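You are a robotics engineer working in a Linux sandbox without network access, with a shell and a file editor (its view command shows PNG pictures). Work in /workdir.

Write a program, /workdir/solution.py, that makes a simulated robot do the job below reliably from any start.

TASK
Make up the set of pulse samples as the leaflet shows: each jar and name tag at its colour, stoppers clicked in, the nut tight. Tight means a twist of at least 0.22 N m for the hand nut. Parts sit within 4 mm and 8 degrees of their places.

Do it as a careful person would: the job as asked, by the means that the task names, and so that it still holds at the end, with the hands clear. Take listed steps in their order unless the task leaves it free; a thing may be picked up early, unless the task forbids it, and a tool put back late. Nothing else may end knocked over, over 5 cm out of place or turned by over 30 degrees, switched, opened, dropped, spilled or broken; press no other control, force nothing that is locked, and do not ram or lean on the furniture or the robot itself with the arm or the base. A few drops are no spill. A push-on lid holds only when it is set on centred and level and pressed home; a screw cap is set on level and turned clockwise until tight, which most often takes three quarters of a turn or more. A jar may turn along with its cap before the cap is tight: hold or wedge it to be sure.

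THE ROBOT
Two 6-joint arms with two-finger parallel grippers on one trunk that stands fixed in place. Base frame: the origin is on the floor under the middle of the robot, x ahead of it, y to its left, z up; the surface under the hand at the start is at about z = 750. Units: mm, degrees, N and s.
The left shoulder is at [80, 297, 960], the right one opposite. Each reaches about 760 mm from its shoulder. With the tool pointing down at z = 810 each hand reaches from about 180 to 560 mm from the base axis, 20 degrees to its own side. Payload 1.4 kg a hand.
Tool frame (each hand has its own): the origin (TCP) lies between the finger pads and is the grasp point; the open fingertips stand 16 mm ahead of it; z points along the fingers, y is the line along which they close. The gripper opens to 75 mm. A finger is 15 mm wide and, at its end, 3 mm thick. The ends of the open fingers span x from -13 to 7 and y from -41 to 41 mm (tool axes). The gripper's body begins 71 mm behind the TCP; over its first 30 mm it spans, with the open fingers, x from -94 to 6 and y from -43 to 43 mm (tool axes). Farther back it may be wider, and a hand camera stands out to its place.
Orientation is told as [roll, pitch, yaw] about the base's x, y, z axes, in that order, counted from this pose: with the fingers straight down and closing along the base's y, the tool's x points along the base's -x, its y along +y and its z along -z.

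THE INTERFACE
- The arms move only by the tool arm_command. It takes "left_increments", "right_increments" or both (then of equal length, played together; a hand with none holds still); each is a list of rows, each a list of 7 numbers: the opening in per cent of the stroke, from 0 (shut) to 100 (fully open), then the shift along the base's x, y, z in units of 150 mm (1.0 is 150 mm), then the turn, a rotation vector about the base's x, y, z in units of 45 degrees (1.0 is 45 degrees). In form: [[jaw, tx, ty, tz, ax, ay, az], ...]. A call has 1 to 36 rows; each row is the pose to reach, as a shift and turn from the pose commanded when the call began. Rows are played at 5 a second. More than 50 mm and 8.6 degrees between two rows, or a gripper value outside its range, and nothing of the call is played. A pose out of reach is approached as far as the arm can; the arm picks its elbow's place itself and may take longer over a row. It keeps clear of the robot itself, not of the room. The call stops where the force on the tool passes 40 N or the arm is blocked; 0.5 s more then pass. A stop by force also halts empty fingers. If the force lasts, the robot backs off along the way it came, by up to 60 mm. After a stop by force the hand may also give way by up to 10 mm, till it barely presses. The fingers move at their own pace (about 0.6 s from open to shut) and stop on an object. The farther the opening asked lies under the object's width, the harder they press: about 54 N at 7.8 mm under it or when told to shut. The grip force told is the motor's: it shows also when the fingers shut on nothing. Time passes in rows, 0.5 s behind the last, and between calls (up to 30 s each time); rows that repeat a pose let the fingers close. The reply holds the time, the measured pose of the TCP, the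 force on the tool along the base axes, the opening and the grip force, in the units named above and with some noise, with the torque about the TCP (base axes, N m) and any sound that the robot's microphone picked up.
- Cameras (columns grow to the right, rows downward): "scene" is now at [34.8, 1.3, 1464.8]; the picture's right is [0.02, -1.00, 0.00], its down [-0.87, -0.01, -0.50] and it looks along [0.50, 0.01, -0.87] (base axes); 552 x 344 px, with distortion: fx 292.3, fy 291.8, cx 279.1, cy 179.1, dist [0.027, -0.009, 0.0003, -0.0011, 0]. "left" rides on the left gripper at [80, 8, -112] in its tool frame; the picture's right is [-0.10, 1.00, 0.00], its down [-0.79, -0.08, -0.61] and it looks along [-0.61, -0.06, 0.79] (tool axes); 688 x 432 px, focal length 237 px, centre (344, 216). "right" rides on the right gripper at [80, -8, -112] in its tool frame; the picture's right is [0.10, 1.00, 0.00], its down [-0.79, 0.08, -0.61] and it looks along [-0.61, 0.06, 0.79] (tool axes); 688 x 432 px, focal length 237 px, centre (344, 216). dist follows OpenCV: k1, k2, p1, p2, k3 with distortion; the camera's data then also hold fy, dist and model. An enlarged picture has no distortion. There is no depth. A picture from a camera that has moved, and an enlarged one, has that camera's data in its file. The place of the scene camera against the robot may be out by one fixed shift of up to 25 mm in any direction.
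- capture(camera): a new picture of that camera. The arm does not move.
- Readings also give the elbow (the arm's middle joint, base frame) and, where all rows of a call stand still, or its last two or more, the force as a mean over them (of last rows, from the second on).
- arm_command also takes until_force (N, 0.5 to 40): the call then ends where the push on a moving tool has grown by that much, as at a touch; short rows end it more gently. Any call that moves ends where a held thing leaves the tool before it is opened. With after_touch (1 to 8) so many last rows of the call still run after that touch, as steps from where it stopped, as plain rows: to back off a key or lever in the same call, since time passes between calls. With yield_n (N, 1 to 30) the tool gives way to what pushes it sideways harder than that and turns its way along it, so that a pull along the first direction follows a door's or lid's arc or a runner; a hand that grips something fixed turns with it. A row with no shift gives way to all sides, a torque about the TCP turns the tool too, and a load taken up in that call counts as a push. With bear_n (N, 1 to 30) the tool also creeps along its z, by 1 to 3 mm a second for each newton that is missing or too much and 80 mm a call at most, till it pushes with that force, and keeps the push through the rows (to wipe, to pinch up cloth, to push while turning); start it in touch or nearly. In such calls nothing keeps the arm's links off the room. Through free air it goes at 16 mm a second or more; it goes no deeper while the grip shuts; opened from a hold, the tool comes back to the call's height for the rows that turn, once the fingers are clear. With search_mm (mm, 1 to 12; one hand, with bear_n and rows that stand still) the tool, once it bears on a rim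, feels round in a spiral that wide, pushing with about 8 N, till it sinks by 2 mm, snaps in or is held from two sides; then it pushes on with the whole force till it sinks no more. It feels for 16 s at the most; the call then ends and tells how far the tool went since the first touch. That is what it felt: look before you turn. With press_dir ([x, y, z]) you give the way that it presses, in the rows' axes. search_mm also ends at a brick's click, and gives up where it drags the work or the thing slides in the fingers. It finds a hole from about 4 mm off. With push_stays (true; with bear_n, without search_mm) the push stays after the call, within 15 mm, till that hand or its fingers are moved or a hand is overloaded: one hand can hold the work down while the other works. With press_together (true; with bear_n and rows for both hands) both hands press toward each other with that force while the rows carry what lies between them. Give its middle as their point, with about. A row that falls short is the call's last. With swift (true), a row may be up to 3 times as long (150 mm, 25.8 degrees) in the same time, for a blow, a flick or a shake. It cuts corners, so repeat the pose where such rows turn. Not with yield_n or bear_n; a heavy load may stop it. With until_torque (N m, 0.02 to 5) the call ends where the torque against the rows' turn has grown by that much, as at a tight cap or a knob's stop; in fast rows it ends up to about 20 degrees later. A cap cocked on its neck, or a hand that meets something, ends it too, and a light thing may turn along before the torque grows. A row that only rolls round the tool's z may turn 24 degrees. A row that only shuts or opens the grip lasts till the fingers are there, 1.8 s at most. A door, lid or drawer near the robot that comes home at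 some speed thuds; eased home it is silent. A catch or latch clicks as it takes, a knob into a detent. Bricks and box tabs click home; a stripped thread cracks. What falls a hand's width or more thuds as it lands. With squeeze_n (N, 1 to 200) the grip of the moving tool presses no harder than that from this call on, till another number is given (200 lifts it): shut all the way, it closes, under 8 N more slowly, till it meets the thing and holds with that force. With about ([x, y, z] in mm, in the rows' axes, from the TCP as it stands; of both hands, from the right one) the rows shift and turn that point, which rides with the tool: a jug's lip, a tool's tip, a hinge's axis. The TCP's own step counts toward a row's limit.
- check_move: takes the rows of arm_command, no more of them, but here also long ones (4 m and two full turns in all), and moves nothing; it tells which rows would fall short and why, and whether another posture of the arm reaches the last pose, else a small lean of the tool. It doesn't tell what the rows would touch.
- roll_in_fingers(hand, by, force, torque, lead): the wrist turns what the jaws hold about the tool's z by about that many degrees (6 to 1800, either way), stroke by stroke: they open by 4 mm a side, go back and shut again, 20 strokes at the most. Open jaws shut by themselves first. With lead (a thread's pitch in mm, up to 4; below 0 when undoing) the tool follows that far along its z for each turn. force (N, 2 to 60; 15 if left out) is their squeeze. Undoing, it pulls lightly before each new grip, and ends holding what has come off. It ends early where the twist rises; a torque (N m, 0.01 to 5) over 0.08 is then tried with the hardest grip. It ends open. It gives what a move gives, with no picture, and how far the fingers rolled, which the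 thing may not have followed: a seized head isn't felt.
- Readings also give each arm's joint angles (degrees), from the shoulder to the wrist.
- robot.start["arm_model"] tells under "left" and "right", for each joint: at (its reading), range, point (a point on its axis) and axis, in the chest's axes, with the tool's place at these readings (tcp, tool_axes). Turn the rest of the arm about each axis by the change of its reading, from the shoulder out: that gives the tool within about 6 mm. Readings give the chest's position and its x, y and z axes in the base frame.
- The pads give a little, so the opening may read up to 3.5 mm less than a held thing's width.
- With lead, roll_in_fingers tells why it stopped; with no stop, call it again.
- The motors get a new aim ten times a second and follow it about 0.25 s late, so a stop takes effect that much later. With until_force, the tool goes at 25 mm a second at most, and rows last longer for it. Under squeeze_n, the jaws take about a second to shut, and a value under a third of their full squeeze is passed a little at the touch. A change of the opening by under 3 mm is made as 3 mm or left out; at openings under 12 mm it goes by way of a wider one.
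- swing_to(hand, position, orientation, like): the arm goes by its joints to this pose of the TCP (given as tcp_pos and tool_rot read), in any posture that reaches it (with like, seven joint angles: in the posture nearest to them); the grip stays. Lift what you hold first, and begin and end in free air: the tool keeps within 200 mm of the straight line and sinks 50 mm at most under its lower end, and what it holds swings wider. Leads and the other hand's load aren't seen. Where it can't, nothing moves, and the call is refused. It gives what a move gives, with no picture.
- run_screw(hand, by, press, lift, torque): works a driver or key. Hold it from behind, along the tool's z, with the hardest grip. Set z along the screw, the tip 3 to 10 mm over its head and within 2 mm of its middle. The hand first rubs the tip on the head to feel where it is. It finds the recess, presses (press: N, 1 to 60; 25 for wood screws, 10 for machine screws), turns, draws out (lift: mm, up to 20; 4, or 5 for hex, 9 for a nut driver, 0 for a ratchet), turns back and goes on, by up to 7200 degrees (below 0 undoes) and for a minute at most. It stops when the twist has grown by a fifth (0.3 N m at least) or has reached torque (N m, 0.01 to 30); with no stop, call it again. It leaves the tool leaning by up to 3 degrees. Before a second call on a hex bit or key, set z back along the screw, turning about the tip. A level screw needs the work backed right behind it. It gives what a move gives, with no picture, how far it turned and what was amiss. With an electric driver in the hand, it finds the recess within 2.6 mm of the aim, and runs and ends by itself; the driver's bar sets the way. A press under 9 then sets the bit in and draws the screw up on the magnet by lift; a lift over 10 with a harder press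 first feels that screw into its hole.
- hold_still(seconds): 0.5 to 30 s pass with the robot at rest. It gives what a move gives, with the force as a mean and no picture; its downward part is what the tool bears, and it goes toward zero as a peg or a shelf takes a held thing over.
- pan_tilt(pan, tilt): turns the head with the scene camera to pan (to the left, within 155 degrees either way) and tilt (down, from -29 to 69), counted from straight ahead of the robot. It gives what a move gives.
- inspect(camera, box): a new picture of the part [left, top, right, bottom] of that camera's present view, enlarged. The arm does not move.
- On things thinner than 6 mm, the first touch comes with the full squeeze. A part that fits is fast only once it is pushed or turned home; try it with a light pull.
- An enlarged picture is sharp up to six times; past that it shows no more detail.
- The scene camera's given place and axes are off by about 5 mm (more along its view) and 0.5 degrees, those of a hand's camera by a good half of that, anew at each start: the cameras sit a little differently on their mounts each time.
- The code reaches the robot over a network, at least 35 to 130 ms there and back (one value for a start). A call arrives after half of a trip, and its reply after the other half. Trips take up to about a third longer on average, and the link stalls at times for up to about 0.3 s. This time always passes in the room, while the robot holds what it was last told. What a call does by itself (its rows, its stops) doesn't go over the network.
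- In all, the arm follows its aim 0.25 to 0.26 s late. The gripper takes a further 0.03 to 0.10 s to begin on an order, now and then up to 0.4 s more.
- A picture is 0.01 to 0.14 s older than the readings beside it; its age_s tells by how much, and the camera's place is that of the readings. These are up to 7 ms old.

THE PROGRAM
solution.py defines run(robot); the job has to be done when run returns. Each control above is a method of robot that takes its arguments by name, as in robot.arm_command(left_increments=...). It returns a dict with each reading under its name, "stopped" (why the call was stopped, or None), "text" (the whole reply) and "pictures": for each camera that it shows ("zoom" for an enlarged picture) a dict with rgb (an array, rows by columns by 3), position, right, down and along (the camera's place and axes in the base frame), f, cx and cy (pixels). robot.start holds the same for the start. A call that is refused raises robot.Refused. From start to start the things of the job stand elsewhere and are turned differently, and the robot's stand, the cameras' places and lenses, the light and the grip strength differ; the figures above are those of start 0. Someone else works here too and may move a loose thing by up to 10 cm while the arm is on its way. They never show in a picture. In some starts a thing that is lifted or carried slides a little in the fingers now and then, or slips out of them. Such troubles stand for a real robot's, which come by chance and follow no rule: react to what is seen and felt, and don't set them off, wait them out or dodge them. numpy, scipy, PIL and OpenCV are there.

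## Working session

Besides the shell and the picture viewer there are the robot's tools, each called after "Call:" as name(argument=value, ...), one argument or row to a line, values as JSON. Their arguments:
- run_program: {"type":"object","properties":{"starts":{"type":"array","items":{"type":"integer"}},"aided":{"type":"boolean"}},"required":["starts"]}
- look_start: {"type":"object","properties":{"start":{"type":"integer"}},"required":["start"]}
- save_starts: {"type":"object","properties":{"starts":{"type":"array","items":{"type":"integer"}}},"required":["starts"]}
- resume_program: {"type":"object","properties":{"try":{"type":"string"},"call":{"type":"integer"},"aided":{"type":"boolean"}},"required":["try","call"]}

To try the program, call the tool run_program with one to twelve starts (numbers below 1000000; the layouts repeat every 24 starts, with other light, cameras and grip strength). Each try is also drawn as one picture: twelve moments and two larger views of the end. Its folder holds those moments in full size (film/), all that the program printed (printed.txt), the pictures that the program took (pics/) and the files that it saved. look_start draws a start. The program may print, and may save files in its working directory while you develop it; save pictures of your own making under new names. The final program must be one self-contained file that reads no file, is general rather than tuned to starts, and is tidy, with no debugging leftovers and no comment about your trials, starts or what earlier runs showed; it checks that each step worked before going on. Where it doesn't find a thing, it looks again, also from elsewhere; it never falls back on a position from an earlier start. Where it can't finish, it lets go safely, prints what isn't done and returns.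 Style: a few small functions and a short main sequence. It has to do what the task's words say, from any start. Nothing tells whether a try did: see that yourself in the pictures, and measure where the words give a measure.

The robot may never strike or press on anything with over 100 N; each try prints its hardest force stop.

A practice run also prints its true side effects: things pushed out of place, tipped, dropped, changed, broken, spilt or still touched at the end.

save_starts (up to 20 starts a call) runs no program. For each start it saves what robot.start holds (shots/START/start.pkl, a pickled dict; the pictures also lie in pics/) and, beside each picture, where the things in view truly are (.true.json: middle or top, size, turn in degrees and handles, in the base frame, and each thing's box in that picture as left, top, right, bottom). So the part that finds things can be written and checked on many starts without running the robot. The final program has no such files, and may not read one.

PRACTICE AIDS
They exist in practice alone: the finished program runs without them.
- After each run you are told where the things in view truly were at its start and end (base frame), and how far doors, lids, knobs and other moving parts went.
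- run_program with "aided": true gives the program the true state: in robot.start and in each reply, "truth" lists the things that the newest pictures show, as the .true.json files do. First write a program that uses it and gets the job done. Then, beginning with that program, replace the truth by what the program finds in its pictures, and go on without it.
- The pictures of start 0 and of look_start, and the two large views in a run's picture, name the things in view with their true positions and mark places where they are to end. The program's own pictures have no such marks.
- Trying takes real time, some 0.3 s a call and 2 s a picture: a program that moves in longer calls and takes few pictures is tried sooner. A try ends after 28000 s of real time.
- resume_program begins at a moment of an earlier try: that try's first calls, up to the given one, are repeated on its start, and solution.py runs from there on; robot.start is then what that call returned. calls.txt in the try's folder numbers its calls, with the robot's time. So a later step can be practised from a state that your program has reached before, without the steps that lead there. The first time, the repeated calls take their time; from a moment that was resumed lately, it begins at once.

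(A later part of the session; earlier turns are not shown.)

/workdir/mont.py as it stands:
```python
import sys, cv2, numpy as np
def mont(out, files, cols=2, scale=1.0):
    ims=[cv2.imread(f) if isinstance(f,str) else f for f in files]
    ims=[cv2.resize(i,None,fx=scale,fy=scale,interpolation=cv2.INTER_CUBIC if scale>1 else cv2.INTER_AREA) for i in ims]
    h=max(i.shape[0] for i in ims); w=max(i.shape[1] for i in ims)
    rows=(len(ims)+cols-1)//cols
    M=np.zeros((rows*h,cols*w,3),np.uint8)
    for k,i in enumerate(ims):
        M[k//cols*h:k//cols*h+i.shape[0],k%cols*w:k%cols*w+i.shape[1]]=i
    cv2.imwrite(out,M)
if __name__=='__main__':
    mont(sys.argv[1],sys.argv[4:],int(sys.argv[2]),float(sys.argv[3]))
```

View /workdir/tmp/a.png

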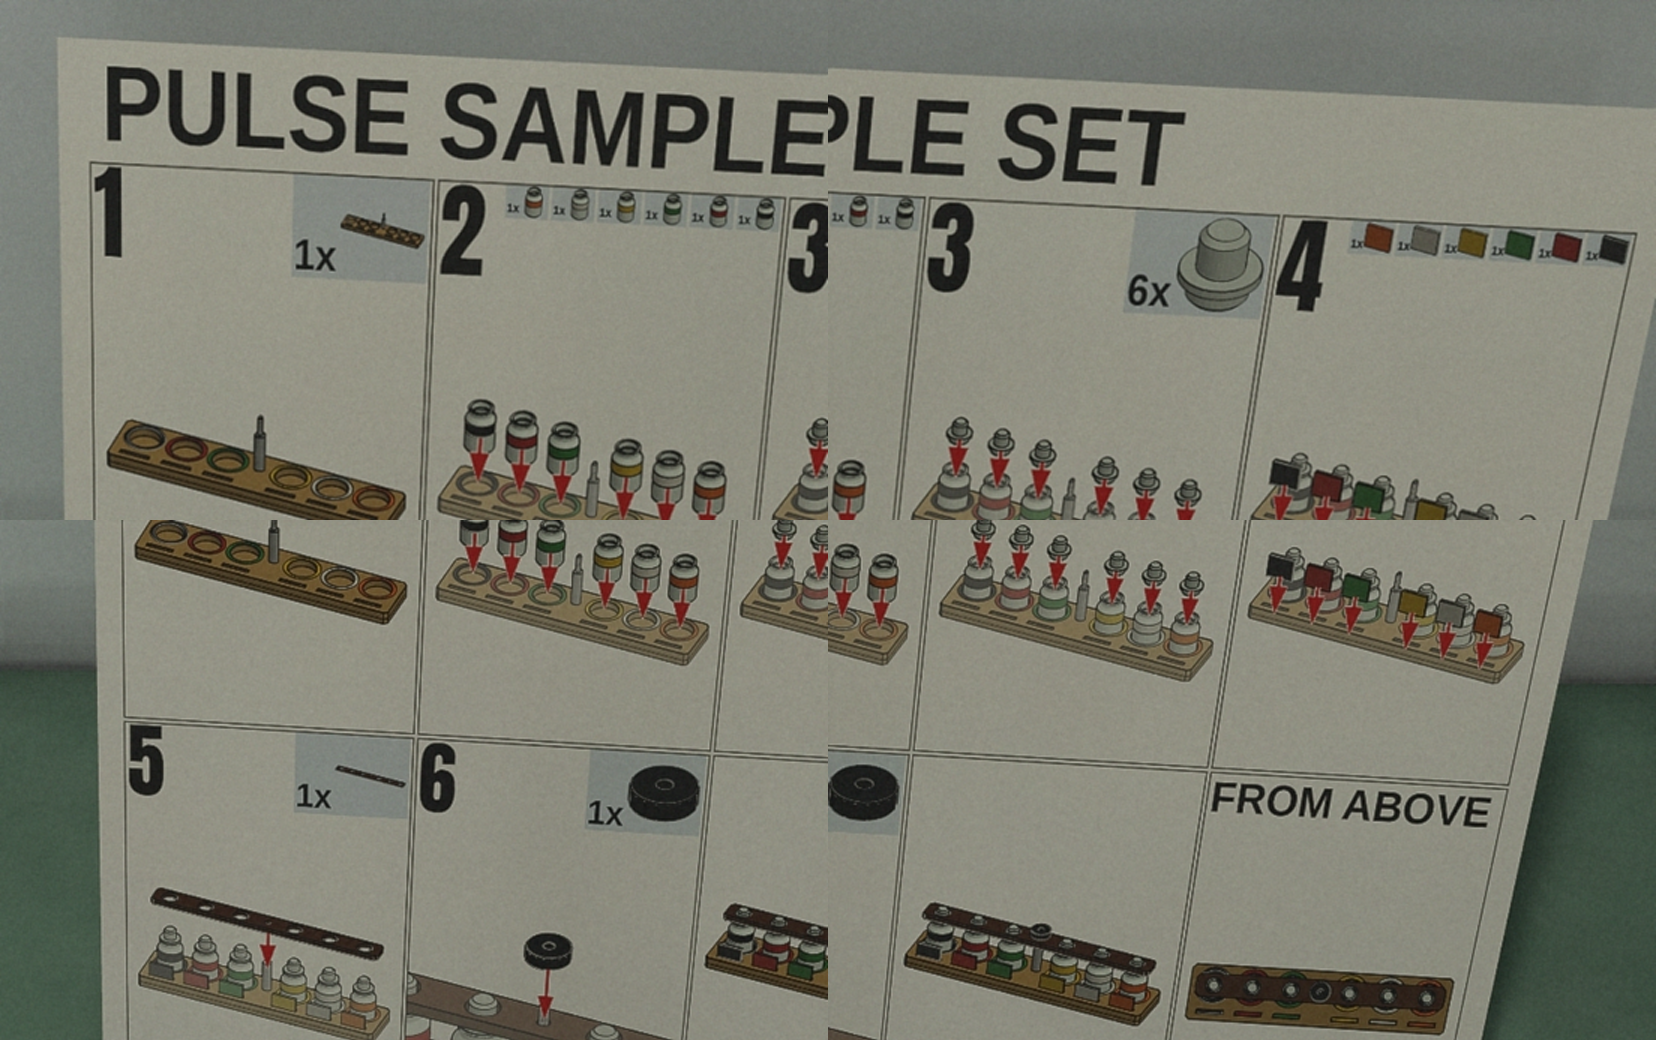

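View /workdir/tmp/b.png

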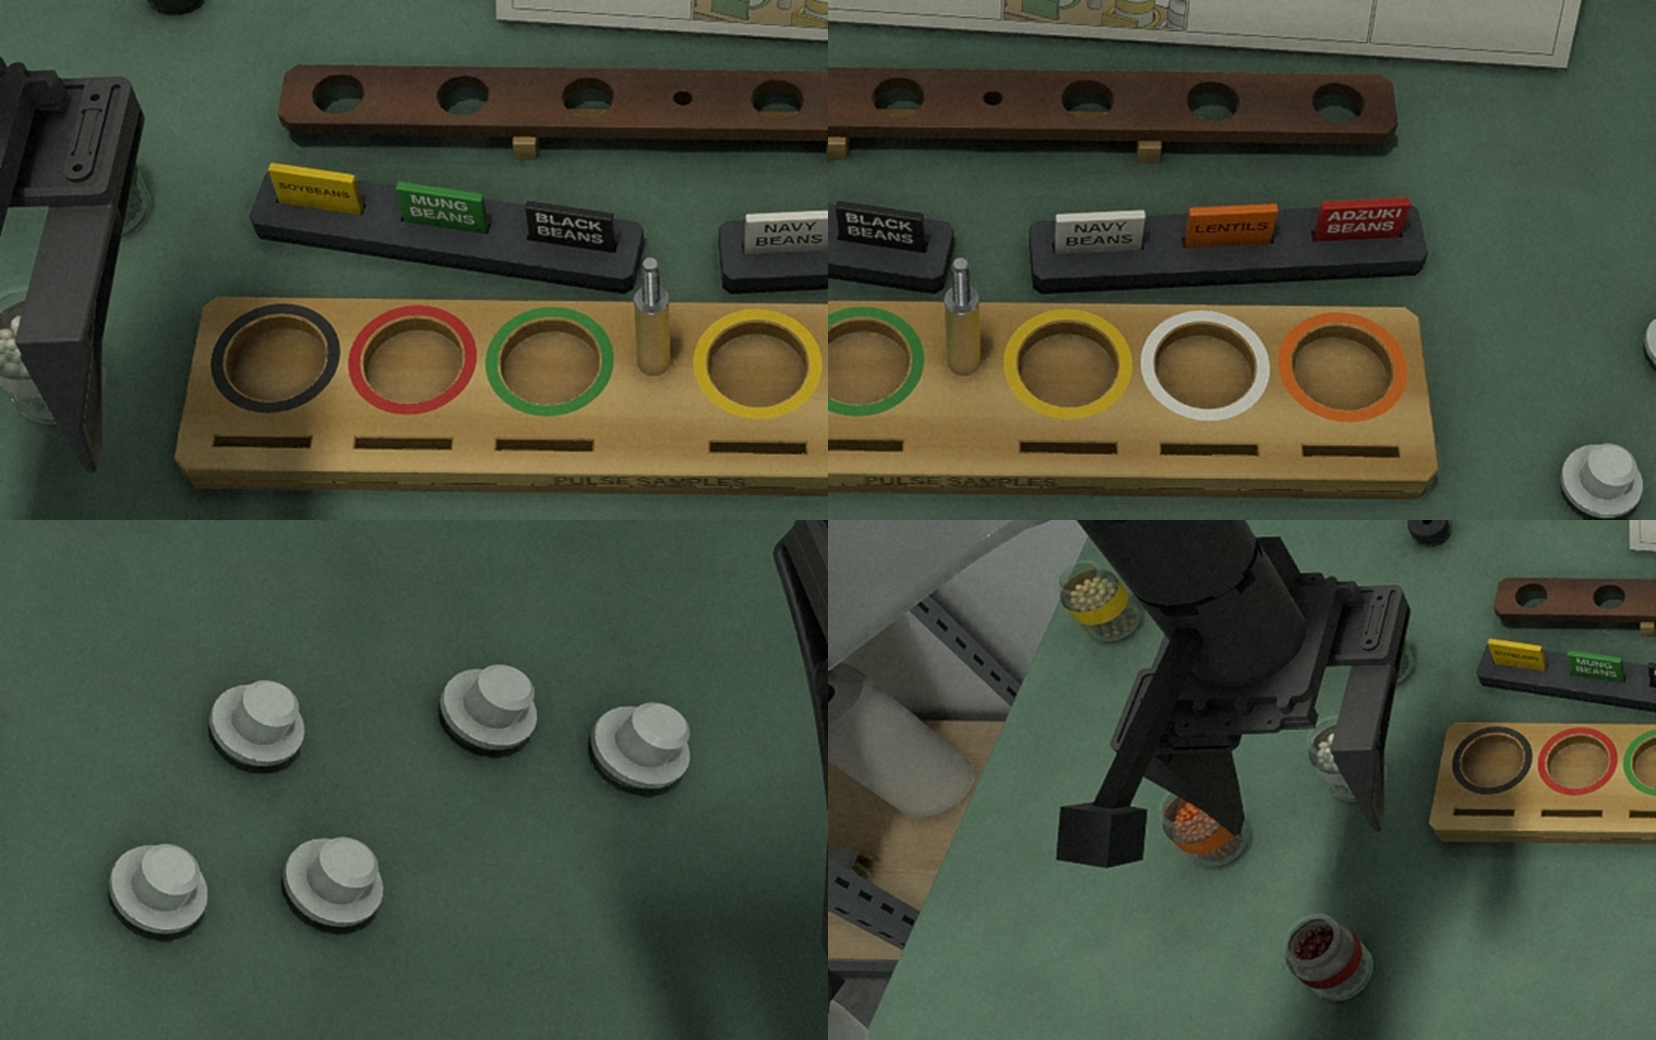

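```bash
cd /workdir; python3 mont.py tmp/a.png 3 1.0 $(for i in 0 1 2 3 4 5 6 7 8 9 10 11; do echo shots/$i/pics/000_scene.png; done); python3 mont.py tmp/b.png 3 1.0 $(for i in $(seq 12 23); do echo shots/$i/pics/000_scene.png; done)
python3 - <<'EOF'
import json,collections
for s in range(24):
    T={}
    for c in ('scene','left','right'):
        for t in json.load(open(f'shots/{s}/pics/000_{c}.true.json'))['things']:
            T[(t['name'],tuple(t['centre']))]=t
    print(s, '; '.join(f"{t['name'].replace('sample ','').replace('name ','')} {int(t['centre'][0])},{int(t['centre'][1])},{int(t['centre'][2])}"+(f" y{int(t['yaw'])}" if 'jar' not in t['name'] and 'stop' not in t['name'] else '') for t in sorted(T.values(),key=lambda t:t['name'][::-1])))
S=collections.Counter()
for s in range(24):
    for c in ('scene','left','right'):
        for t in json.load(open(f'shots/{s}/pics/000_{c}.true.json'))['things']:
            S[(t['name'],tuple(t['size']))]+=1
print(S)
EOF
```

```text
0 red tag 543,-168,772 y-86; orange tag 538,-102,772 y-86; white tag 533,-36,772 y-86; black tag 535,73,772 y-100; green tag 546,138,772 y-100; yellow tag 557,203,772 y-100; keeper bar 621,18,769 y-90; red jar 294,300,781; orange jar 395,412,781; white jar 454,320,781; black jar 562,396,781; green jar 560,317,781; yellow jar 604,558,781; small stopper 404,-270,765; small stopper 408,-339,765; small stopper 481,-323,765
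1 red tag 546,-96,772 y-89; orange tag 545,-30,772 y-89; white tag 545,36,772 y-89; black tag 539,151,772 y-92; green tag 542,217,772 y-92; yellow tag 544,283,772 y-92; keeper bar 613,15,769 y-89; red jar 314,271,781; orange jar 290,527,781; white jar 326,441,781; black jar 431,472,781; green jar 464,398,781; yellow jar 599,534,781; small stopper 297,-299,765; small stopper 472,-304,765; small stopper 354,-198,765
2 red tag 559,-167,772 y-84; orange tag 552,-101,772 y-84; white tag 546,-35,772 y-84; black tag 545,86,772 y-90; green tag 545,152,772 y-90; yellow tag 545,218,772 y-90; keeper bar 629,19,769 y-88; red jar 344,157,781; orange jar 514,455,781; white jar 312,387,781; black jar 486,386,781; green jar 408,316,781; yellow jar 415,392,781; small stopper 360,-326,765; small stopper 314,-449,765; small stopper 385,-248,765
3 red tag 542,-185,772 y-91; orange tag 544,-119,772 y-91; white tag 545,-53,772 y-91; black tag 556,69,772 y-84; green tag 550,135,772 y-84; yellow tag 543,200,772 y-84; keeper bar 654,24,769 y-92; red jar 297,254,781; orange jar 302,422,781; white jar 391,414,781; black jar 504,417,781; green jar 480,343,781; yellow jar 615,443,781; small stopper 401,-238,765; small stopper 403,-422,765; small stopper 485,-330,765
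4 red tag 539,-94,772 y-95; orange tag 546,-29,772 y-95; white tag 552,37,772 y-95; black tag 550,173,772 y-93; green tag 554,238,772 y-93; yellow tag 558,304,772 y-93; keeper bar 623,123,769 y-91; red jar 354,362,781; orange jar 374,625,781; white jar 327,476,781; black jar 434,487,781; green jar 505,442,781; yellow jar 604,549,781; small stopper 386,-229,765; small stopper 416,-361,765; small stopper 514,-231,765
5 red tag 559,-224,772 y-87; orange tag 555,-158,772 y-87; white tag 552,-92,772 y-87; black tag 545,19,772 y-87; green tag 542,84,772 y-87; yellow tag 538,150,772 y-87; keeper bar 626,-27,769 y-87; red jar 217,179,781; orange jar 279,380,781; white jar 417,300,781; black jar 495,351,781; green jar 494,274,781; yellow jar 460,473,781; small stopper 593,-309,765; small stopper 429,-372,765; small stopper 366,-315,765
6 red tag 556,-177,772 y-91; orange tag 557,-111,772 y-91; white tag 559,-45,772 y-91; black tag 547,91,772 y-93; green tag 551,157,772 y-93; yellow tag 555,223,772 y-93; keeper bar 645,-9,769 y-93; red jar 301,219,781; orange jar 391,494,781; white jar 385,318,781; black jar 534,375,781; green jar 464,323,781; yellow jar 648,483,781; small stopper 312,-299,765; small stopper 445,-523,765; small stopper 554,-282,765
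7 red tag 532,-254,772 y-91; orange tag 533,-188,772 y-91; white tag 535,-122,772 y-91; black tag 531,-34,772 y-89; green tag 530,32,772 y-89; yellow tag 530,98,772 y-89; keeper bar 606,-8,769 y-91; red jar 326,172,781; orange jar 312,305,781; white jar 406,274,781; black jar 576,281,781; green jar 428,198,781; yellow jar 552,384,781; small stopper 319,-288,765; small stopper 300,-470,765; small stopper 354,-399,765
8 red tag 547,-144,772 y-90; orange tag 547,-78,772 y-90; white tag 547,-12,772 y-90; black tag 543,133,772 y-90; green tag 544,199,772 y-90; yellow tag 544,265,772 y-90; keeper bar 625,-26,769 y-91; red jar 329,247,781; orange jar 397,592,781; white jar 261,397,781; black jar 469,442,781; green jar 542,373,781; yellow jar 564,532,781; small stopper 387,-270,765; small stopper 404,-373,765; small stopper 509,-275,765
9 red tag 545,-195,772 y-90; orange tag 545,-129,772 y-90; white tag 545,-63,772 y-90; black tag 540,40,772 y-95; green tag 545,106,772 y-95; yellow tag 551,172,772 y-95; keeper bar 625,-57,769 y-86; red jar 349,130,781; orange jar 417,508,781; white jar 324,365,781; black jar 468,326,781; green jar 481,258,781; yellow jar 573,498,781; small stopper 355,-345,765; small stopper 276,-439,765; small stopper 448,-326,765
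10 red tag 556,-161,772 y-83; orange tag 549,-95,772 y-83; white tag 541,-30,772 y-83; black tag 535,103,772 y-98; green tag 544,169,772 y-98; yellow tag 553,234,772 y-98; keeper bar 629,48,769 y-92; red jar 318,285,781; orange jar 453,533,781; white jar 339,371,781; green jar 448,320,781; yellow jar 583,560,781; small stopper 318,-375,765; small stopper 424,-548,765; small stopper 485,-338,765; small stopper 412,-431,765
11 red tag 547,-79,772 y-94; orange tag 552,-13,772 y-94; white tag 557,53,772 y-94; black tag 537,159,772 y-90; green tag 537,225,772 y-90; yellow tag 538,291,772 y-90; keeper bar 650,64,769 y-87; red jar 322,300,781; orange jar 332,595,781; white jar 400,462,781; black jar 543,516,781; green jar 521,425,781; yellow jar 493,614,781; small stopper 267,-212,765; small stopper 366,-283,765; small stopper 450,-247,765
12 red tag 549,-243,772 y-92; orange tag 552,-177,772 y-92; white tag 555,-111,772 y-92; black tag 550,-16,772 y-88; green tag 548,50,772 y-88; yellow tag 546,116,772 y-88; keeper bar 620,-74,769 y-89; red jar 411,202,781; orange jar 267,376,781; white jar 311,187,781; black jar 575,236,781; green jar 485,250,781; yellow jar 443,326,781; small stopper 211,-382,765; small stopper 302,-479,765; small stopper 342,-354,765
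13 red tag 543,-300,772 y-85; orange tag 537,-234,772 y-85; white tag 531,-169,772 y-85; black tag 538,0,772 y-89; green tag 537,66,772 y-89; yellow tag 535,132,772 y-89; keeper bar 610,-182,769 y-88; red jar 312,218,781; orange jar 349,350,781; white jar 397,217,781; black jar 527,325,781; green jar 504,221,781; yellow jar 455,452,781; small stopper 283,-362,765; small stopper 303,-464,765; small stopper 397,-428,765
14 red tag 533,-248,772 y-98; orange tag 543,-183,772 y-98; white tag 552,-117,772 y-98; black tag 553,35,772 y-85; green tag 548,101,772 y-85; yellow tag 543,166,772 y-85; keeper bar 619,3,769 y-90; red jar 401,264,781; orange jar 376,336,781; white jar 281,294,781; green jar 572,283,781; yellow jar 604,495,781; small stopper 330,-325,765; small stopper 304,-521,765; small stopper 441,-317,765; small stopper 395,-509,765
15 red tag 556,-60,772 y-92; orange tag 558,6,772 y-92; white tag 560,72,772 y-92; black tag 533,173,772 y-91; green tag 534,239,772 y-91; yellow tag 535,305,772 y-91; keeper bar 619,130,769 y-90; red jar 320,439,781; orange jar 357,661,781; white jar 261,533,781; black jar 461,537,781; green jar 607,413,781; yellow jar 541,576,781; small stopper 349,-118,765; small stopper 288,-275,765; small stopper 416,-223,765
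16 red tag 548,-177,772 y-90; orange tag 549,-111,772 y-90; white tag 549,-45,772 y-90; black tag 547,83,772 y-89; green tag 546,149,772 y-89; yellow tag 544,215,772 y-89; keeper bar 614,44,769 y-90; red jar 270,191,781; orange jar 329,461,781; white jar 259,317,781; black jar 624,389,781; green jar 450,352,781; yellow jar 553,468,781; small stopper 270,-205,765; small stopper 367,-331,765; small stopper 403,-260,765
17 red tag 539,-239,772 y-90; orange tag 539,-173,772 y-90; white tag 538,-107,772 y-90; black tag 554,36,772 y-84; green tag 546,102,772 y-84; yellow tag 539,167,772 y-84; keeper bar 652,6,769 y-94; red jar 274,146,781; orange jar 389,418,781; white jar 362,291,781; black jar 540,369,781; green jar 536,265,781; yellow jar 380,498,781; small stopper 377,-309,765; small stopper 321,-432,765; small stopper 447,-350,765
18 red tag 540,-206,772 y-91; orange tag 541,-140,772 y-91; white tag 542,-74,772 y-91; black tag 533,83,772 y-93; green tag 537,149,772 y-93; yellow tag 541,215,772 y-93; keeper bar 622,9,769 y-91; red jar 242,134,781; orange jar 290,296,781; white jar 429,328,781; black jar 497,335,781; green jar 394,258,781; yellow jar 529,425,781; small stopper 274,-316,765; small stopper 548,-453,765; small stopper 413,-414,765
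19 red tag 549,-182,772 y-87; orange tag 546,-116,772 y-87; white tag 543,-50,772 y-87; black tag 543,84,772 y-92; green tag 546,150,772 y-92; yellow tag 548,216,772 y-92; keeper bar 630,34,769 y-85; red jar 311,232,781; orange jar 379,394,781; white jar 367,308,781; black jar 529,432,781; green jar 556,336,781; yellow jar 516,540,781; small stopper 270,-176,765; small stopper 366,-301,765; small stopper 622,-253,765
20 red tag 557,-249,772 y-84; orange tag 550,-184,772 y-84; white tag 543,-118,772 y-84; black tag 533,20,772 y-96; green tag 540,85,772 y-96; yellow tag 548,151,772 y-96; keeper bar 632,-41,769 y-92; red jar 241,204,781; orange jar 302,349,781; white jar 475,300,781; black jar 496,410,781; green jar 386,249,781; yellow jar 556,508,781; small stopper 438,-410,765; small stopper 430,-539,765; small stopper 406,-339,765
21 red tag 547,-257,772 y-89; orange tag 546,-191,772 y-89; white tag 546,-125,772 y-89; black tag 557,-31,772 y-88; green tag 555,35,772 y-88; yellow tag 553,101,772 y-88; keeper bar 620,-88,769 y-91; red jar 308,272,781; orange jar 423,411,781; white jar 452,299,781; green jar 380,211,781; yellow jar 609,402,781; small stopper 544,-390,765; small stopper 301,-410,765; small stopper 418,-403,765; small stopper 506,-477,765
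22 red tag 543,-127,772 y-85; orange tag 538,-61,772 y-85; white tag 532,5,772 y-85; black tag 554,136,772 y-86; green tag 550,202,772 y-86; yellow tag 546,268,772 y-86; keeper bar 646,96,769 y-86; red jar 359,389,781; orange jar 343,506,781; white jar 451,431,781; black jar 599,353,781; green jar 471,348,781; yellow jar 513,527,781; small stopper 325,-262,765; small stopper 404,-279,765; small stopper 412,-203,765
23 red tag 553,-173,772 y-83; orange tag 544,-107,772 y-83; white tag 536,-42,772 y-83; black tag 549,73,772 y-85; green tag 544,139,772 y-85; yellow tag 538,205,772 y-85; keeper bar 619,29,769 y-90; red jar 295,348,781; orange jar 413,554,781; white jar 414,382,781; black jar 521,387,781; green jar 508,298,781; yellow jar 554,515,781; small stopper 351,-142,765; small stopper 302,-391,765; small stopper 409,-241,765
Counter({('small stopper', (37.0, 37.0, 30.0)): 225, ('black name tag', (44.0, 5.0, 36.0)): 72, ('red sample jar', (45.0, 45.0, 62.0)): 72, ('red name tag', (44.0, 5.0, 36.0)): 72, ('green sample jar', (45.0, 45.0, 62.0)): 72, ('green name tag', (44.0, 5.0, 36.0)): 72, ('yellow sample jar', (45.0, 45.0, 62.0)): 72, ('yellow name tag', (44.0, 5.0, 36.0)): 72, ('white sample jar', (45.0, 45.0, 62.0)): 72, ('white name tag', (44.0, 5.0, 36.0)): 72, ('orange sample jar', (45.0, 45.0, 62.0)): 72, ('orange name tag', (44.0, 5.0, 36.0)): 72, ('keeper bar', (424.0, 40.0, 10.0)): 72, ('black sample jar', (45.0, 45.0, 62.0)): 63})
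```

View /workdir/tmp/a.png

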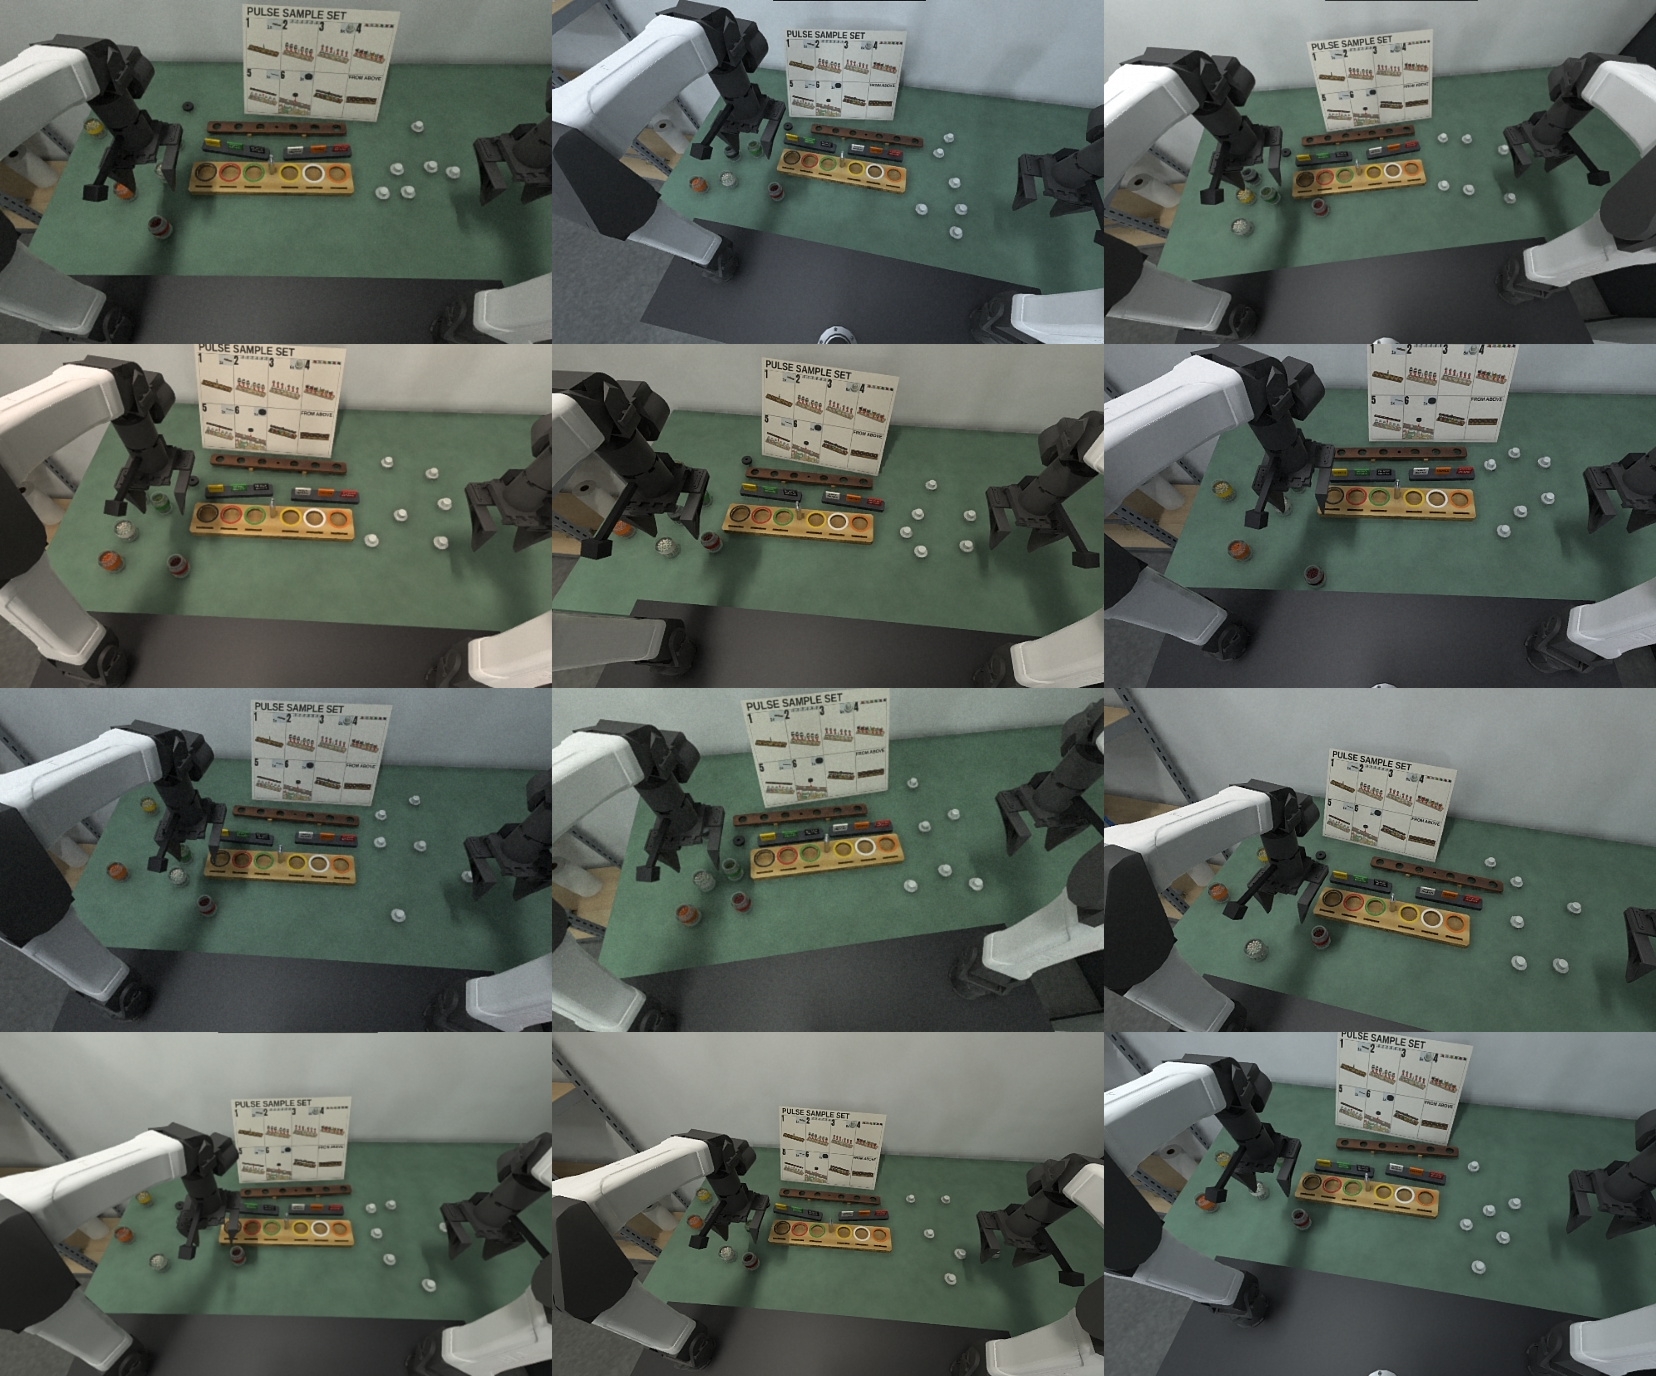

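View /workdir/tmp/b.png

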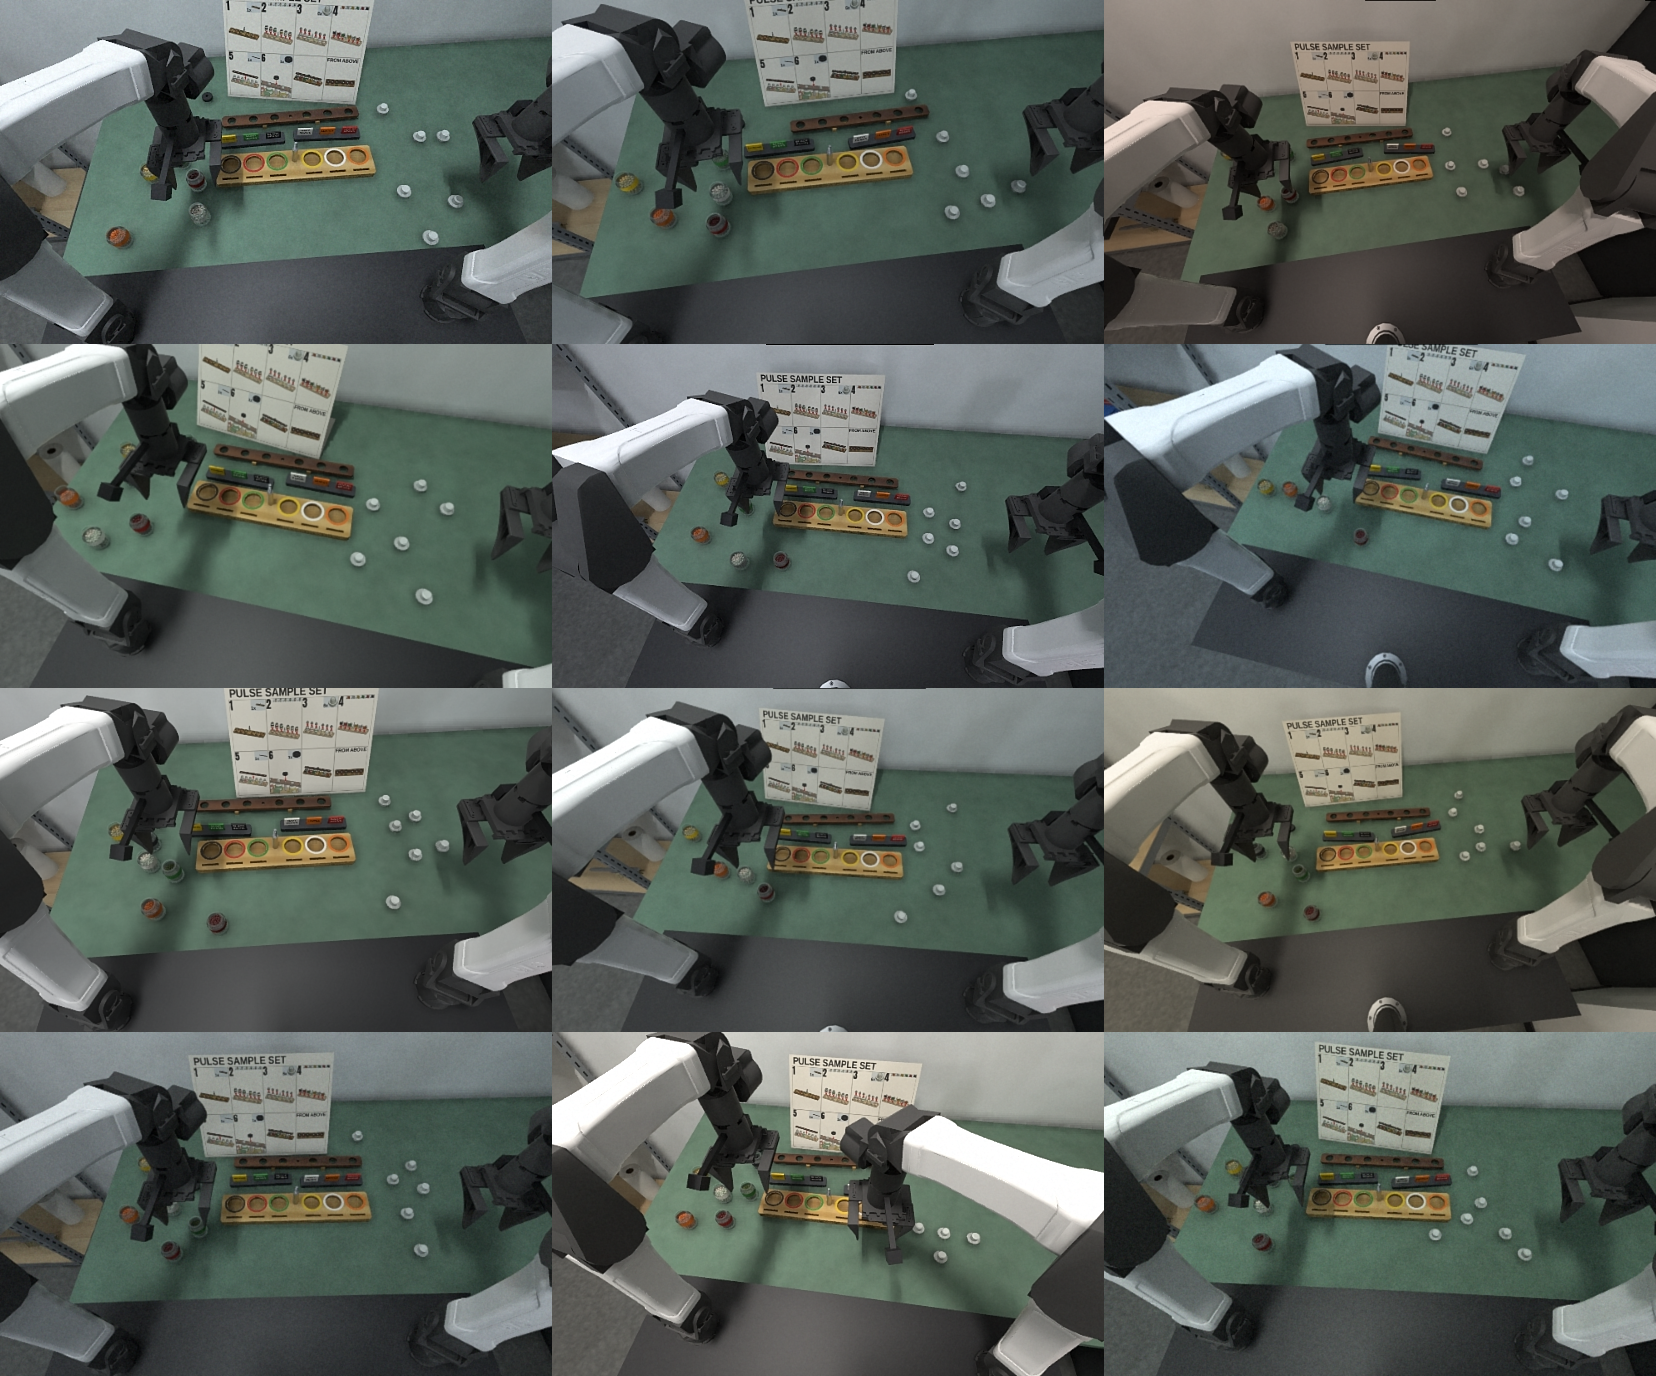

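```bash
cd /workdir; cat > solution.py <<'EOF'
import numpy as np, cv2, os, time, pickle, sys
def run(robot):
    print(os.getcwd(), os.path.exists('/workdir/mont.py'), os.cpu_count(), [a for a in dir(robot) if not a.startswith('_')])
    def show(r,t0):
        print('--- %.2f s real'%(time.time()-t0), list(r.keys()), list(r.get('pictures',{}).keys()))
        print(r['text'])
    t=time.time(); r=robot.arm_command(left_increments=[[100,0.1*i,-0.15*i,-0.08*i,0,0,0] for i in range(1,5)]); show(r,t)
    t=time.time(); r=robot.capture(camera='left'); show(r,t)
    t=time.time(); r=robot.inspect(camera='left',box=[172,108,516,324]); show(r,t)
    t=time.time(); r=robot.hold_still(seconds=1); show(r,t)
    t=time.time(); r=robot.check_move(left_increments=[[100,2,-1,0,0,0,0]]); show(r,t)
    t=time.time(); r=robot.pan_tilt(pan=0,tilt=60); show(r,t)
    t=time.time(); r=robot.arm_command(left_increments=[[0,0,0,0,0,0,0]]*4); show(r,t)
    t=time.time(); r=robot.capture(camera='left'); show(r,t)
    t=time.time(); r=robot.arm_command(right_increments=[[0,0,0,-0.3*i,0,0,0] for i in range(1,4)]); show(r,t)
    t=time.time(); r=robot.arm_command(right_increments=[[0,0,0,-0.05*i,0,0,0] for i in range(1,15)],until_force=8); show(r,t)
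    t=time.time(); r=robot.arm_command(right_increments=[[0,0,0,0,0,0,0]]*3); show(r,t)
    t=time.time(); r=robot.arm_command(right_increments=[[0,0,0,0.2,0,0,0]]*3); show(r,t)
    t=time.time(); r=robot.swing_to(hand='right',position=[300,-400,950],orientation=[0,0,0]); show(r,t)
    t=time.time(); r=robot.capture(camera='scene'); show(r,t)
EOF
```

```text
(no output)
```

Call:
run_program(
  starts=[0],
)

```text
start 0: the program ran to its end; ended at 15 s after 14 calls; force stops 0; side effects: none; picture: runs/004_start0/film.png
truly, at the start (base frame, mm): black sample jar middle [562.0, 396.0, 781.0], turned -13.0 degrees; black name tag middle [535.0, 73.0, 772.0], turned -100.0 degrees; red sample jar middle [294.0, 300.0, 781.0], turned 163.0 degrees; red name tag middle [543.0, -168.0, 772.0], turned -86.0 degrees; green sample jar middle [560.0, 317.0, 781.0], turned -130.0 degrees; green name tag middle [546.0, 138.0, 772.0], turned -100.0 degrees; yellow sample jar middle [604.0, 558.0, 781.0], turned 9.0 degrees; yellow name tag middle [557.0, 203.0, 772.0], turned -100.0 degrees; white sample jar middle [454.0, 320.0, 781.0], turned -173.0 degrees; white name tag middle [533.0, -36.0, 772.0], turned -86.0 degrees; orange sample jar middle [395.0, 412.0, 781.0], turned -101.0 degrees; orange name tag middle [538.0, -102.0, 772.0], turned -86.0 degrees; keeper bar middle [621.0, 18.0, 769.0], turned -90.0 degrees; small stopper middle [404.0, -270.0, 765.0], turned 65.0 degrees; small stopper middle [408.0, -339.0, 765.0], turned 80.0 degrees; small stopper middle [481.0, -323.0, 765.0], turned 33.0 degrees
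truly, at the end (base frame, mm): black sample jar middle [562.0, 396.0, 781.0], turned -13.0 degrees; black name tag middle [535.0, 73.0, 772.0], turned -100.0 degrees; red sample jar middle [294.0, 300.0, 781.0], turned 163.0 degrees; red name tag middle [543.0, -168.0, 772.0], turned -86.0 degrees; green sample jar middle [560.0, 317.0, 781.0], turned -130.0 degrees; green name tag middle [546.0, 138.0, 772.0], turned -100.0 degrees; yellow sample jar middle [604.0, 558.0, 781.0], turned 9.0 degrees; yellow name tag middle [557.0, 203.0, 772.0], turned -100.0 degrees; white sample jar middle [454.0, 320.0, 781.0], turned -173.0 degrees; white name tag middle [533.0, -36.0, 772.0], turned -86.0 degrees; orange sample jar middle [395.0, 412.0, 781.0], turned -101.0 degrees; orange name tag middle [538.0, -102.0, 772.0], turned -86.0 degrees; keeper bar middle [621.0, 18.0, 769.0], turned -90.0 degrees; small stopper middle [404.0, -270.0, 765.0], turned 65.0 degrees; small stopper middle [408.0, -339.0, 765.0], turned 80.0 degrees; small stopper middle [481.0, -323.0, 765.0], turned 33.0 degrees
lt: [0.1, 60.0]
--- 0.78 s real ['stopped', 'text', 'time', 'left_tcp_pos', 'left_tool_rot', 'left_force', 'left_mean force', 'left_wrist_torque', 'left_width', 'left_grasp_force', 'left_joint angles', 'left_elbow', 'right_tcp_pos', 'right_tool_rot', 'right_force', 'right_mean force', 'right_wrist_torque', 'right_width', 'right_grasp_force', 'right_joint angles', 'right_elbow', "right joints allow a turn about the tool's z of", 'chest position', 'chest axes', 'head pan, tilt', 'pictures'] []
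time: 14.2
left_tcp_pos: [361.0, 166.6, 920.8]
left_tool_rot: [0.2, 0.3, -0.7]
left_force: [-0.9, -0.3, 0.4]
left_mean force: [-0.09, 0.2, 0.17]
left_wrist_torque: [-0.01, 0.0, -0.03]
left_width: 0.0
left_grasp_force: 41.4
left_joint angles: [21.3, 22.9, 0.0, 90.4, 67.0, 90.1, 20.6]
left_elbow: [174.9, 255.1, 1203.0]
right_tcp_pos: [287.3, -414.6, 789.7]
right_tool_rot: [0.5, 1.7, -0.5]
right_force: [-1.0, 0.4, -2.8]
right_mean force: [-0.42, 0.01, -2.89]
right_wrist_torque: [-0.02, -0.06, 0.01]
right_width: 0.0
right_grasp_force: 41.7
right_joint angles: [-22.8, 22.5, 0.0, 125.4, 33.9, 90.2, -22.3]
right_elbow: [171.0, -346.9, 1204.1]
right joints allow a turn about the tool's z of: [150.0, -100.0]
chest position: [0.0, 0.1, 960.0]
chest axes: [[1.0, 0.0, 0.0], [0.0, 1.0, 0.0], [0.0, 0.0, 1.0]]
head pan, tilt: [0.1, 60.0]
--- 0.68 s real ['stopped', 'text', 'time', 'left_tcp_pos', 'left_tool_rot', 'left_force', 'left_wrist_torque', 'left_width', 'left_grasp_force', 'left_joint angles', 'left_elbow', 'right_tcp_pos', 'right_tool_rot', 'right_force', 'right_wrist_torque', 'right_width', 'right_grasp_force', 'right_joint angles', 'right_elbow', 'chest position', 'chest axes', 'head pan, tilt', 'pictures'] []
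time: 15.2
left_tcp_pos: [361.0, 166.6, 920.8]
left_tool_rot: [0.2, 0.3, -0.7]
left_force: [-0.9, 0.4, 0.2]
left_wrist_torque: [0.02, -0.02, -0.01]
left_width: 0.0
left_grasp_force: 41.7
left_joint angles: [21.3, 22.9, 0.0, 90.4, 67.0, 90.1, 20.6]
left_elbow: [174.9, 255.1, 1203.0]
right_tcp_pos: [318.7, -409.5, 950.7]
right_tool_rot: [-2.0, -5.0, 0.7]
right_force: [-1.6, -0.4, -0.5]
right_wrist_torque: [-0.09, -0.12, 0.06]
right_width: 0.0
right_grasp_force: 41.6
right_joint angles: [-19.8, 6.2, 0.0, 104.1, 64.3, 90.1, -20.4]
right_elbow: [106.0, -315.9, 1221.9]
chest position: [-0.1, 0.1, 960.0]
chest axes: [[1.0, 0.0, 0.0001], [0.0, 1.0, 0.0], [-0.0001, 0.0, 1.0]]
head pan, tilt: [0.1, 60.0]
--- 0.86 s real ['stopped', 'text', 'taken', 'pictures'] ['scene']
taken
```

```bash
cd /workdir; grep -v -E "^chest|_elbow|head pan" runs/004_start0/printed.txt | cut -c1-330 | sed -e 's/^\(--- [0-9.]* s real\).*\(\[[^[]*\]\)$/\1 \2/' | awk '/^---/{n++} {if ((n<=8 && $0 !~ /^right/) || (n>8 && $0 !~ /^left/)) print}'; cat runs/004_start0/calls.txt; ls runs/004_start0/pics
```

```text
/workdir/runs/004_start0 True 2 ['Refused', 'start']
time: 1.4
left_tcp_pos: [359.8, 167.7, 920.1]
left_tool_rot: [0.3, 0.5, -1.4]
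left_force: [-5.5, 2.5, -1.9]
left_wrist_torque: [0.02, 0.09, -0.11]
left_width: 75.0
left_grasp_force: 0.1
left_joint angles: [21.2, 22.9, 0.0, 90.8, 67.0, 90.1, 19.8]
left joints allow a turn about the tool's z of: [140.0, -100.0]
--- 0.98 s real ['left']
taken
--- 0.83 s real ['zoom']
2.00 times; it has an f, cx and cy of its own
time: 3.2
left_tcp_pos: [360.7, 166.9, 920.4]
left_tool_rot: [0.3, 0.3, -0.9]
left_force: [-4.5, 2.4, -0.5]
left_mean force: [-5.96, 3.16, -1.51]
left_wrist_torque: [-0.01, 0.06, -0.05]
left_width: 75.0
left_grasp_force: 0.0
left_joint angles: [21.3, 22.9, 0.0, 90.6, 66.9, 90.1, 20.4]
--- 0.24 s real []
left hand would fall short: row 1 (row 1: joint 4 at its end (1 is at the shoulder); short by 223.0 mm and 0.0 degrees; no clear posture reaches the last pose from here)
time: 4.5
left_tcp_pos: [360.8, 166.8, 920.4]
left_tool_rot: [0.3, 0.3, -0.9]
left_force: [-6.4, 2.4, -1.3]
left_wrist_torque: [-0.03, 0.05, -0.06]
left_width: 75.0
left_grasp_force: 0.0
left_joint angles: [21.3, 22.9, 0.0, 90.6, 66.9, 90.1, 20.4]
time: 6.2
left_tcp_pos: [361.0, 166.4, 920.5]
left_tool_rot: [0.2, 0.3, -0.7]
left_force: [-4.5, 3.3, -1.9]
left_mean force: [-5.13, 2.61, -1.18]
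left_wrist_torque: [0.0, 0.03, -0.06]
left_width: 0.0
left_grasp_force: 41.6
left_joint angles: [21.3, 23.0, 0.0, 90.5, 66.9, 90.1, 20.6]
left joints allow a turn about the tool's z of: [140.0, -100.0]
--- 1.25 s real ['left']
taken
time: 7.6
left_tcp_pos: [360.9, 166.4, 920.3]
left_tool_rot: [0.2, 0.3, -0.7]
left_force: [-5.3, 3.0, -0.4]
left_wrist_torque: [0.0, 0.07, -0.1]
left_width: 0.0
left_grasp_force: 41.5
left_joint angles: [21.3, 23.0, 0.0, 90.5, 66.9, 90.1, 20.6]
time: 11.8
left_tcp_pos: [361.0, 166.6, 920.8]
left_tool_rot: [0.2, 0.3, -0.7]
left_force: [-0.3, -0.3, 0.3]
left_wrist_torque: [-0.02, 0.0, -0.01]
left_width: 0.0
left_grasp_force: 41.4
left_joint angles: [21.3, 22.9, 0.0, 90.4, 67.0, 90.1, 20.6]
stopped in row 12 (right hand): the force on the tool changed by as much as was asked; the commanded pose now lies on the row's line, as far along as the tool got
time: 13.0
left_tcp_pos: [361.0, 166.6, 920.8]
left_tool_rot: [0.2, 0.3, -0.7]
left_force: [-1.0, 0.9, 0.0]
left_mean force: [0.09, -0.08, 0.33]
left_wrist_torque: [0.02, 0.05, -0.02]
left_width: 0.0
left_grasp_force: 41.4
left_joint angles: [21.3, 22.9, 0.0, 90.4, 67.0, 90.1, 20.6]
time: 14.2
left_tcp_pos: [361.0, 166.6, 920.8]
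left_tool_rot: [0.2, 0.3, -0.7]
left_force: [-0.9, -0.3, 0.4]
left_mean force: [-0.09, 0.2, 0.17]
left_wrist_torque: [-0.01, 0.0, -0.03]
left_width: 0.0
left_grasp_force: 41.4
left_joint angles: [21.3, 22.9, 0.0, 90.4, 67.0, 90.1, 20.6]
time: 15.2
left_tcp_pos: [361.0, 166.6, 920.8]
left_tool_rot: [0.2, 0.3, -0.7]
left_force: [-0.9, 0.4, 0.2]
left_wrist_torque: [0.02, -0.02, -0.01]
left_width: 0.0
left_grasp_force: 41.7
left_joint angles: [21.3, 22.9, 0.0, 90.4, 67.0, 90.1, 20.6]
--- 0.86 s real ['scene']
taken
1 1.4 s arm_command
2 1.5 s capture
3 1.6 s inspect
4 3.2 s hold_still
5 3.3 s check_move
6 4.5 s pan_tilt
7 6.2 s arm_command
8 6.4 s capture
9 7.6 s arm_command
10 11.8 s arm_command
11 13.0 s arm_command
12 14.2 s arm_command
13 15.2 s swing_to
14 15.3 s capture
000_left.json
000_left.png
000_right.json
000_right.png
000_scene.json
000_scene.png
002_left.json
002_left.png
003_zoom.json
003_zoom.png
009_left.json
009_left.png
016_scene.json
016_scene.png
```

```bash
cd /workdir; grep -E "^---|^right_(tcp|tool|force|mean)|stopped in" runs/004_start0/printed.txt | cut -c1-200 | sed -e 's/^\(--- [0-9.]* s real\).*$/\1/' | tail -32; P=runs/004_start0/pics; python3 mont.py tmp/a.png 2 1.2 $P/002_left.png $P/003_zoom.png $P/009_left.png $P/016_scene.png
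```

```text
right_tool_rot: [0.3, 1.3, -0.7]
right_force: [0.1, 0.7, 0.4]
--- 1.13 s real
right_tcp_pos: [288.4, -414.3, 966.2]
right_tool_rot: [0.3, 1.3, -0.7]
right_force: [0.5, -0.6, 0.2]
right_mean force: [0.14, 0.06, -0.12]
--- 1.25 s real
--- 1.00 s real
right_tcp_pos: [277.2, -410.6, 837.6]
right_tool_rot: [1.2, 3.5, -0.7]
right_force: [0.6, -0.4, 1.1]
--- 2.67 s real
right_tcp_pos: [292.1, -416.7, 766.0]
right_tool_rot: [0.2, 1.0, -0.5]
right_force: [-0.7, 1.4, 1.2]
stopped in row 12 (right hand): the force on the tool changed by as much as was asked; the commanded pose now lies on the row's line, as far along as the tool got
--- 1.60 s real
right_tcp_pos: [292.1, -416.7, 766.1]
right_tool_rot: [0.2, 1.0, -0.5]
right_force: [-1.1, -0.2, 1.0]
right_mean force: [-0.18, 0.23, 1.2]
--- 0.78 s real
right_tcp_pos: [287.3, -414.6, 789.7]
right_tool_rot: [0.5, 1.7, -0.5]
right_force: [-1.0, 0.4, -2.8]
right_mean force: [-0.42, 0.01, -2.89]
--- 0.68 s real
right_tcp_pos: [318.7, -409.5, 950.7]
right_tool_rot: [-2.0, -5.0, 0.7]
right_force: [-1.6, -0.4, -0.5]
--- 0.86 s real
```

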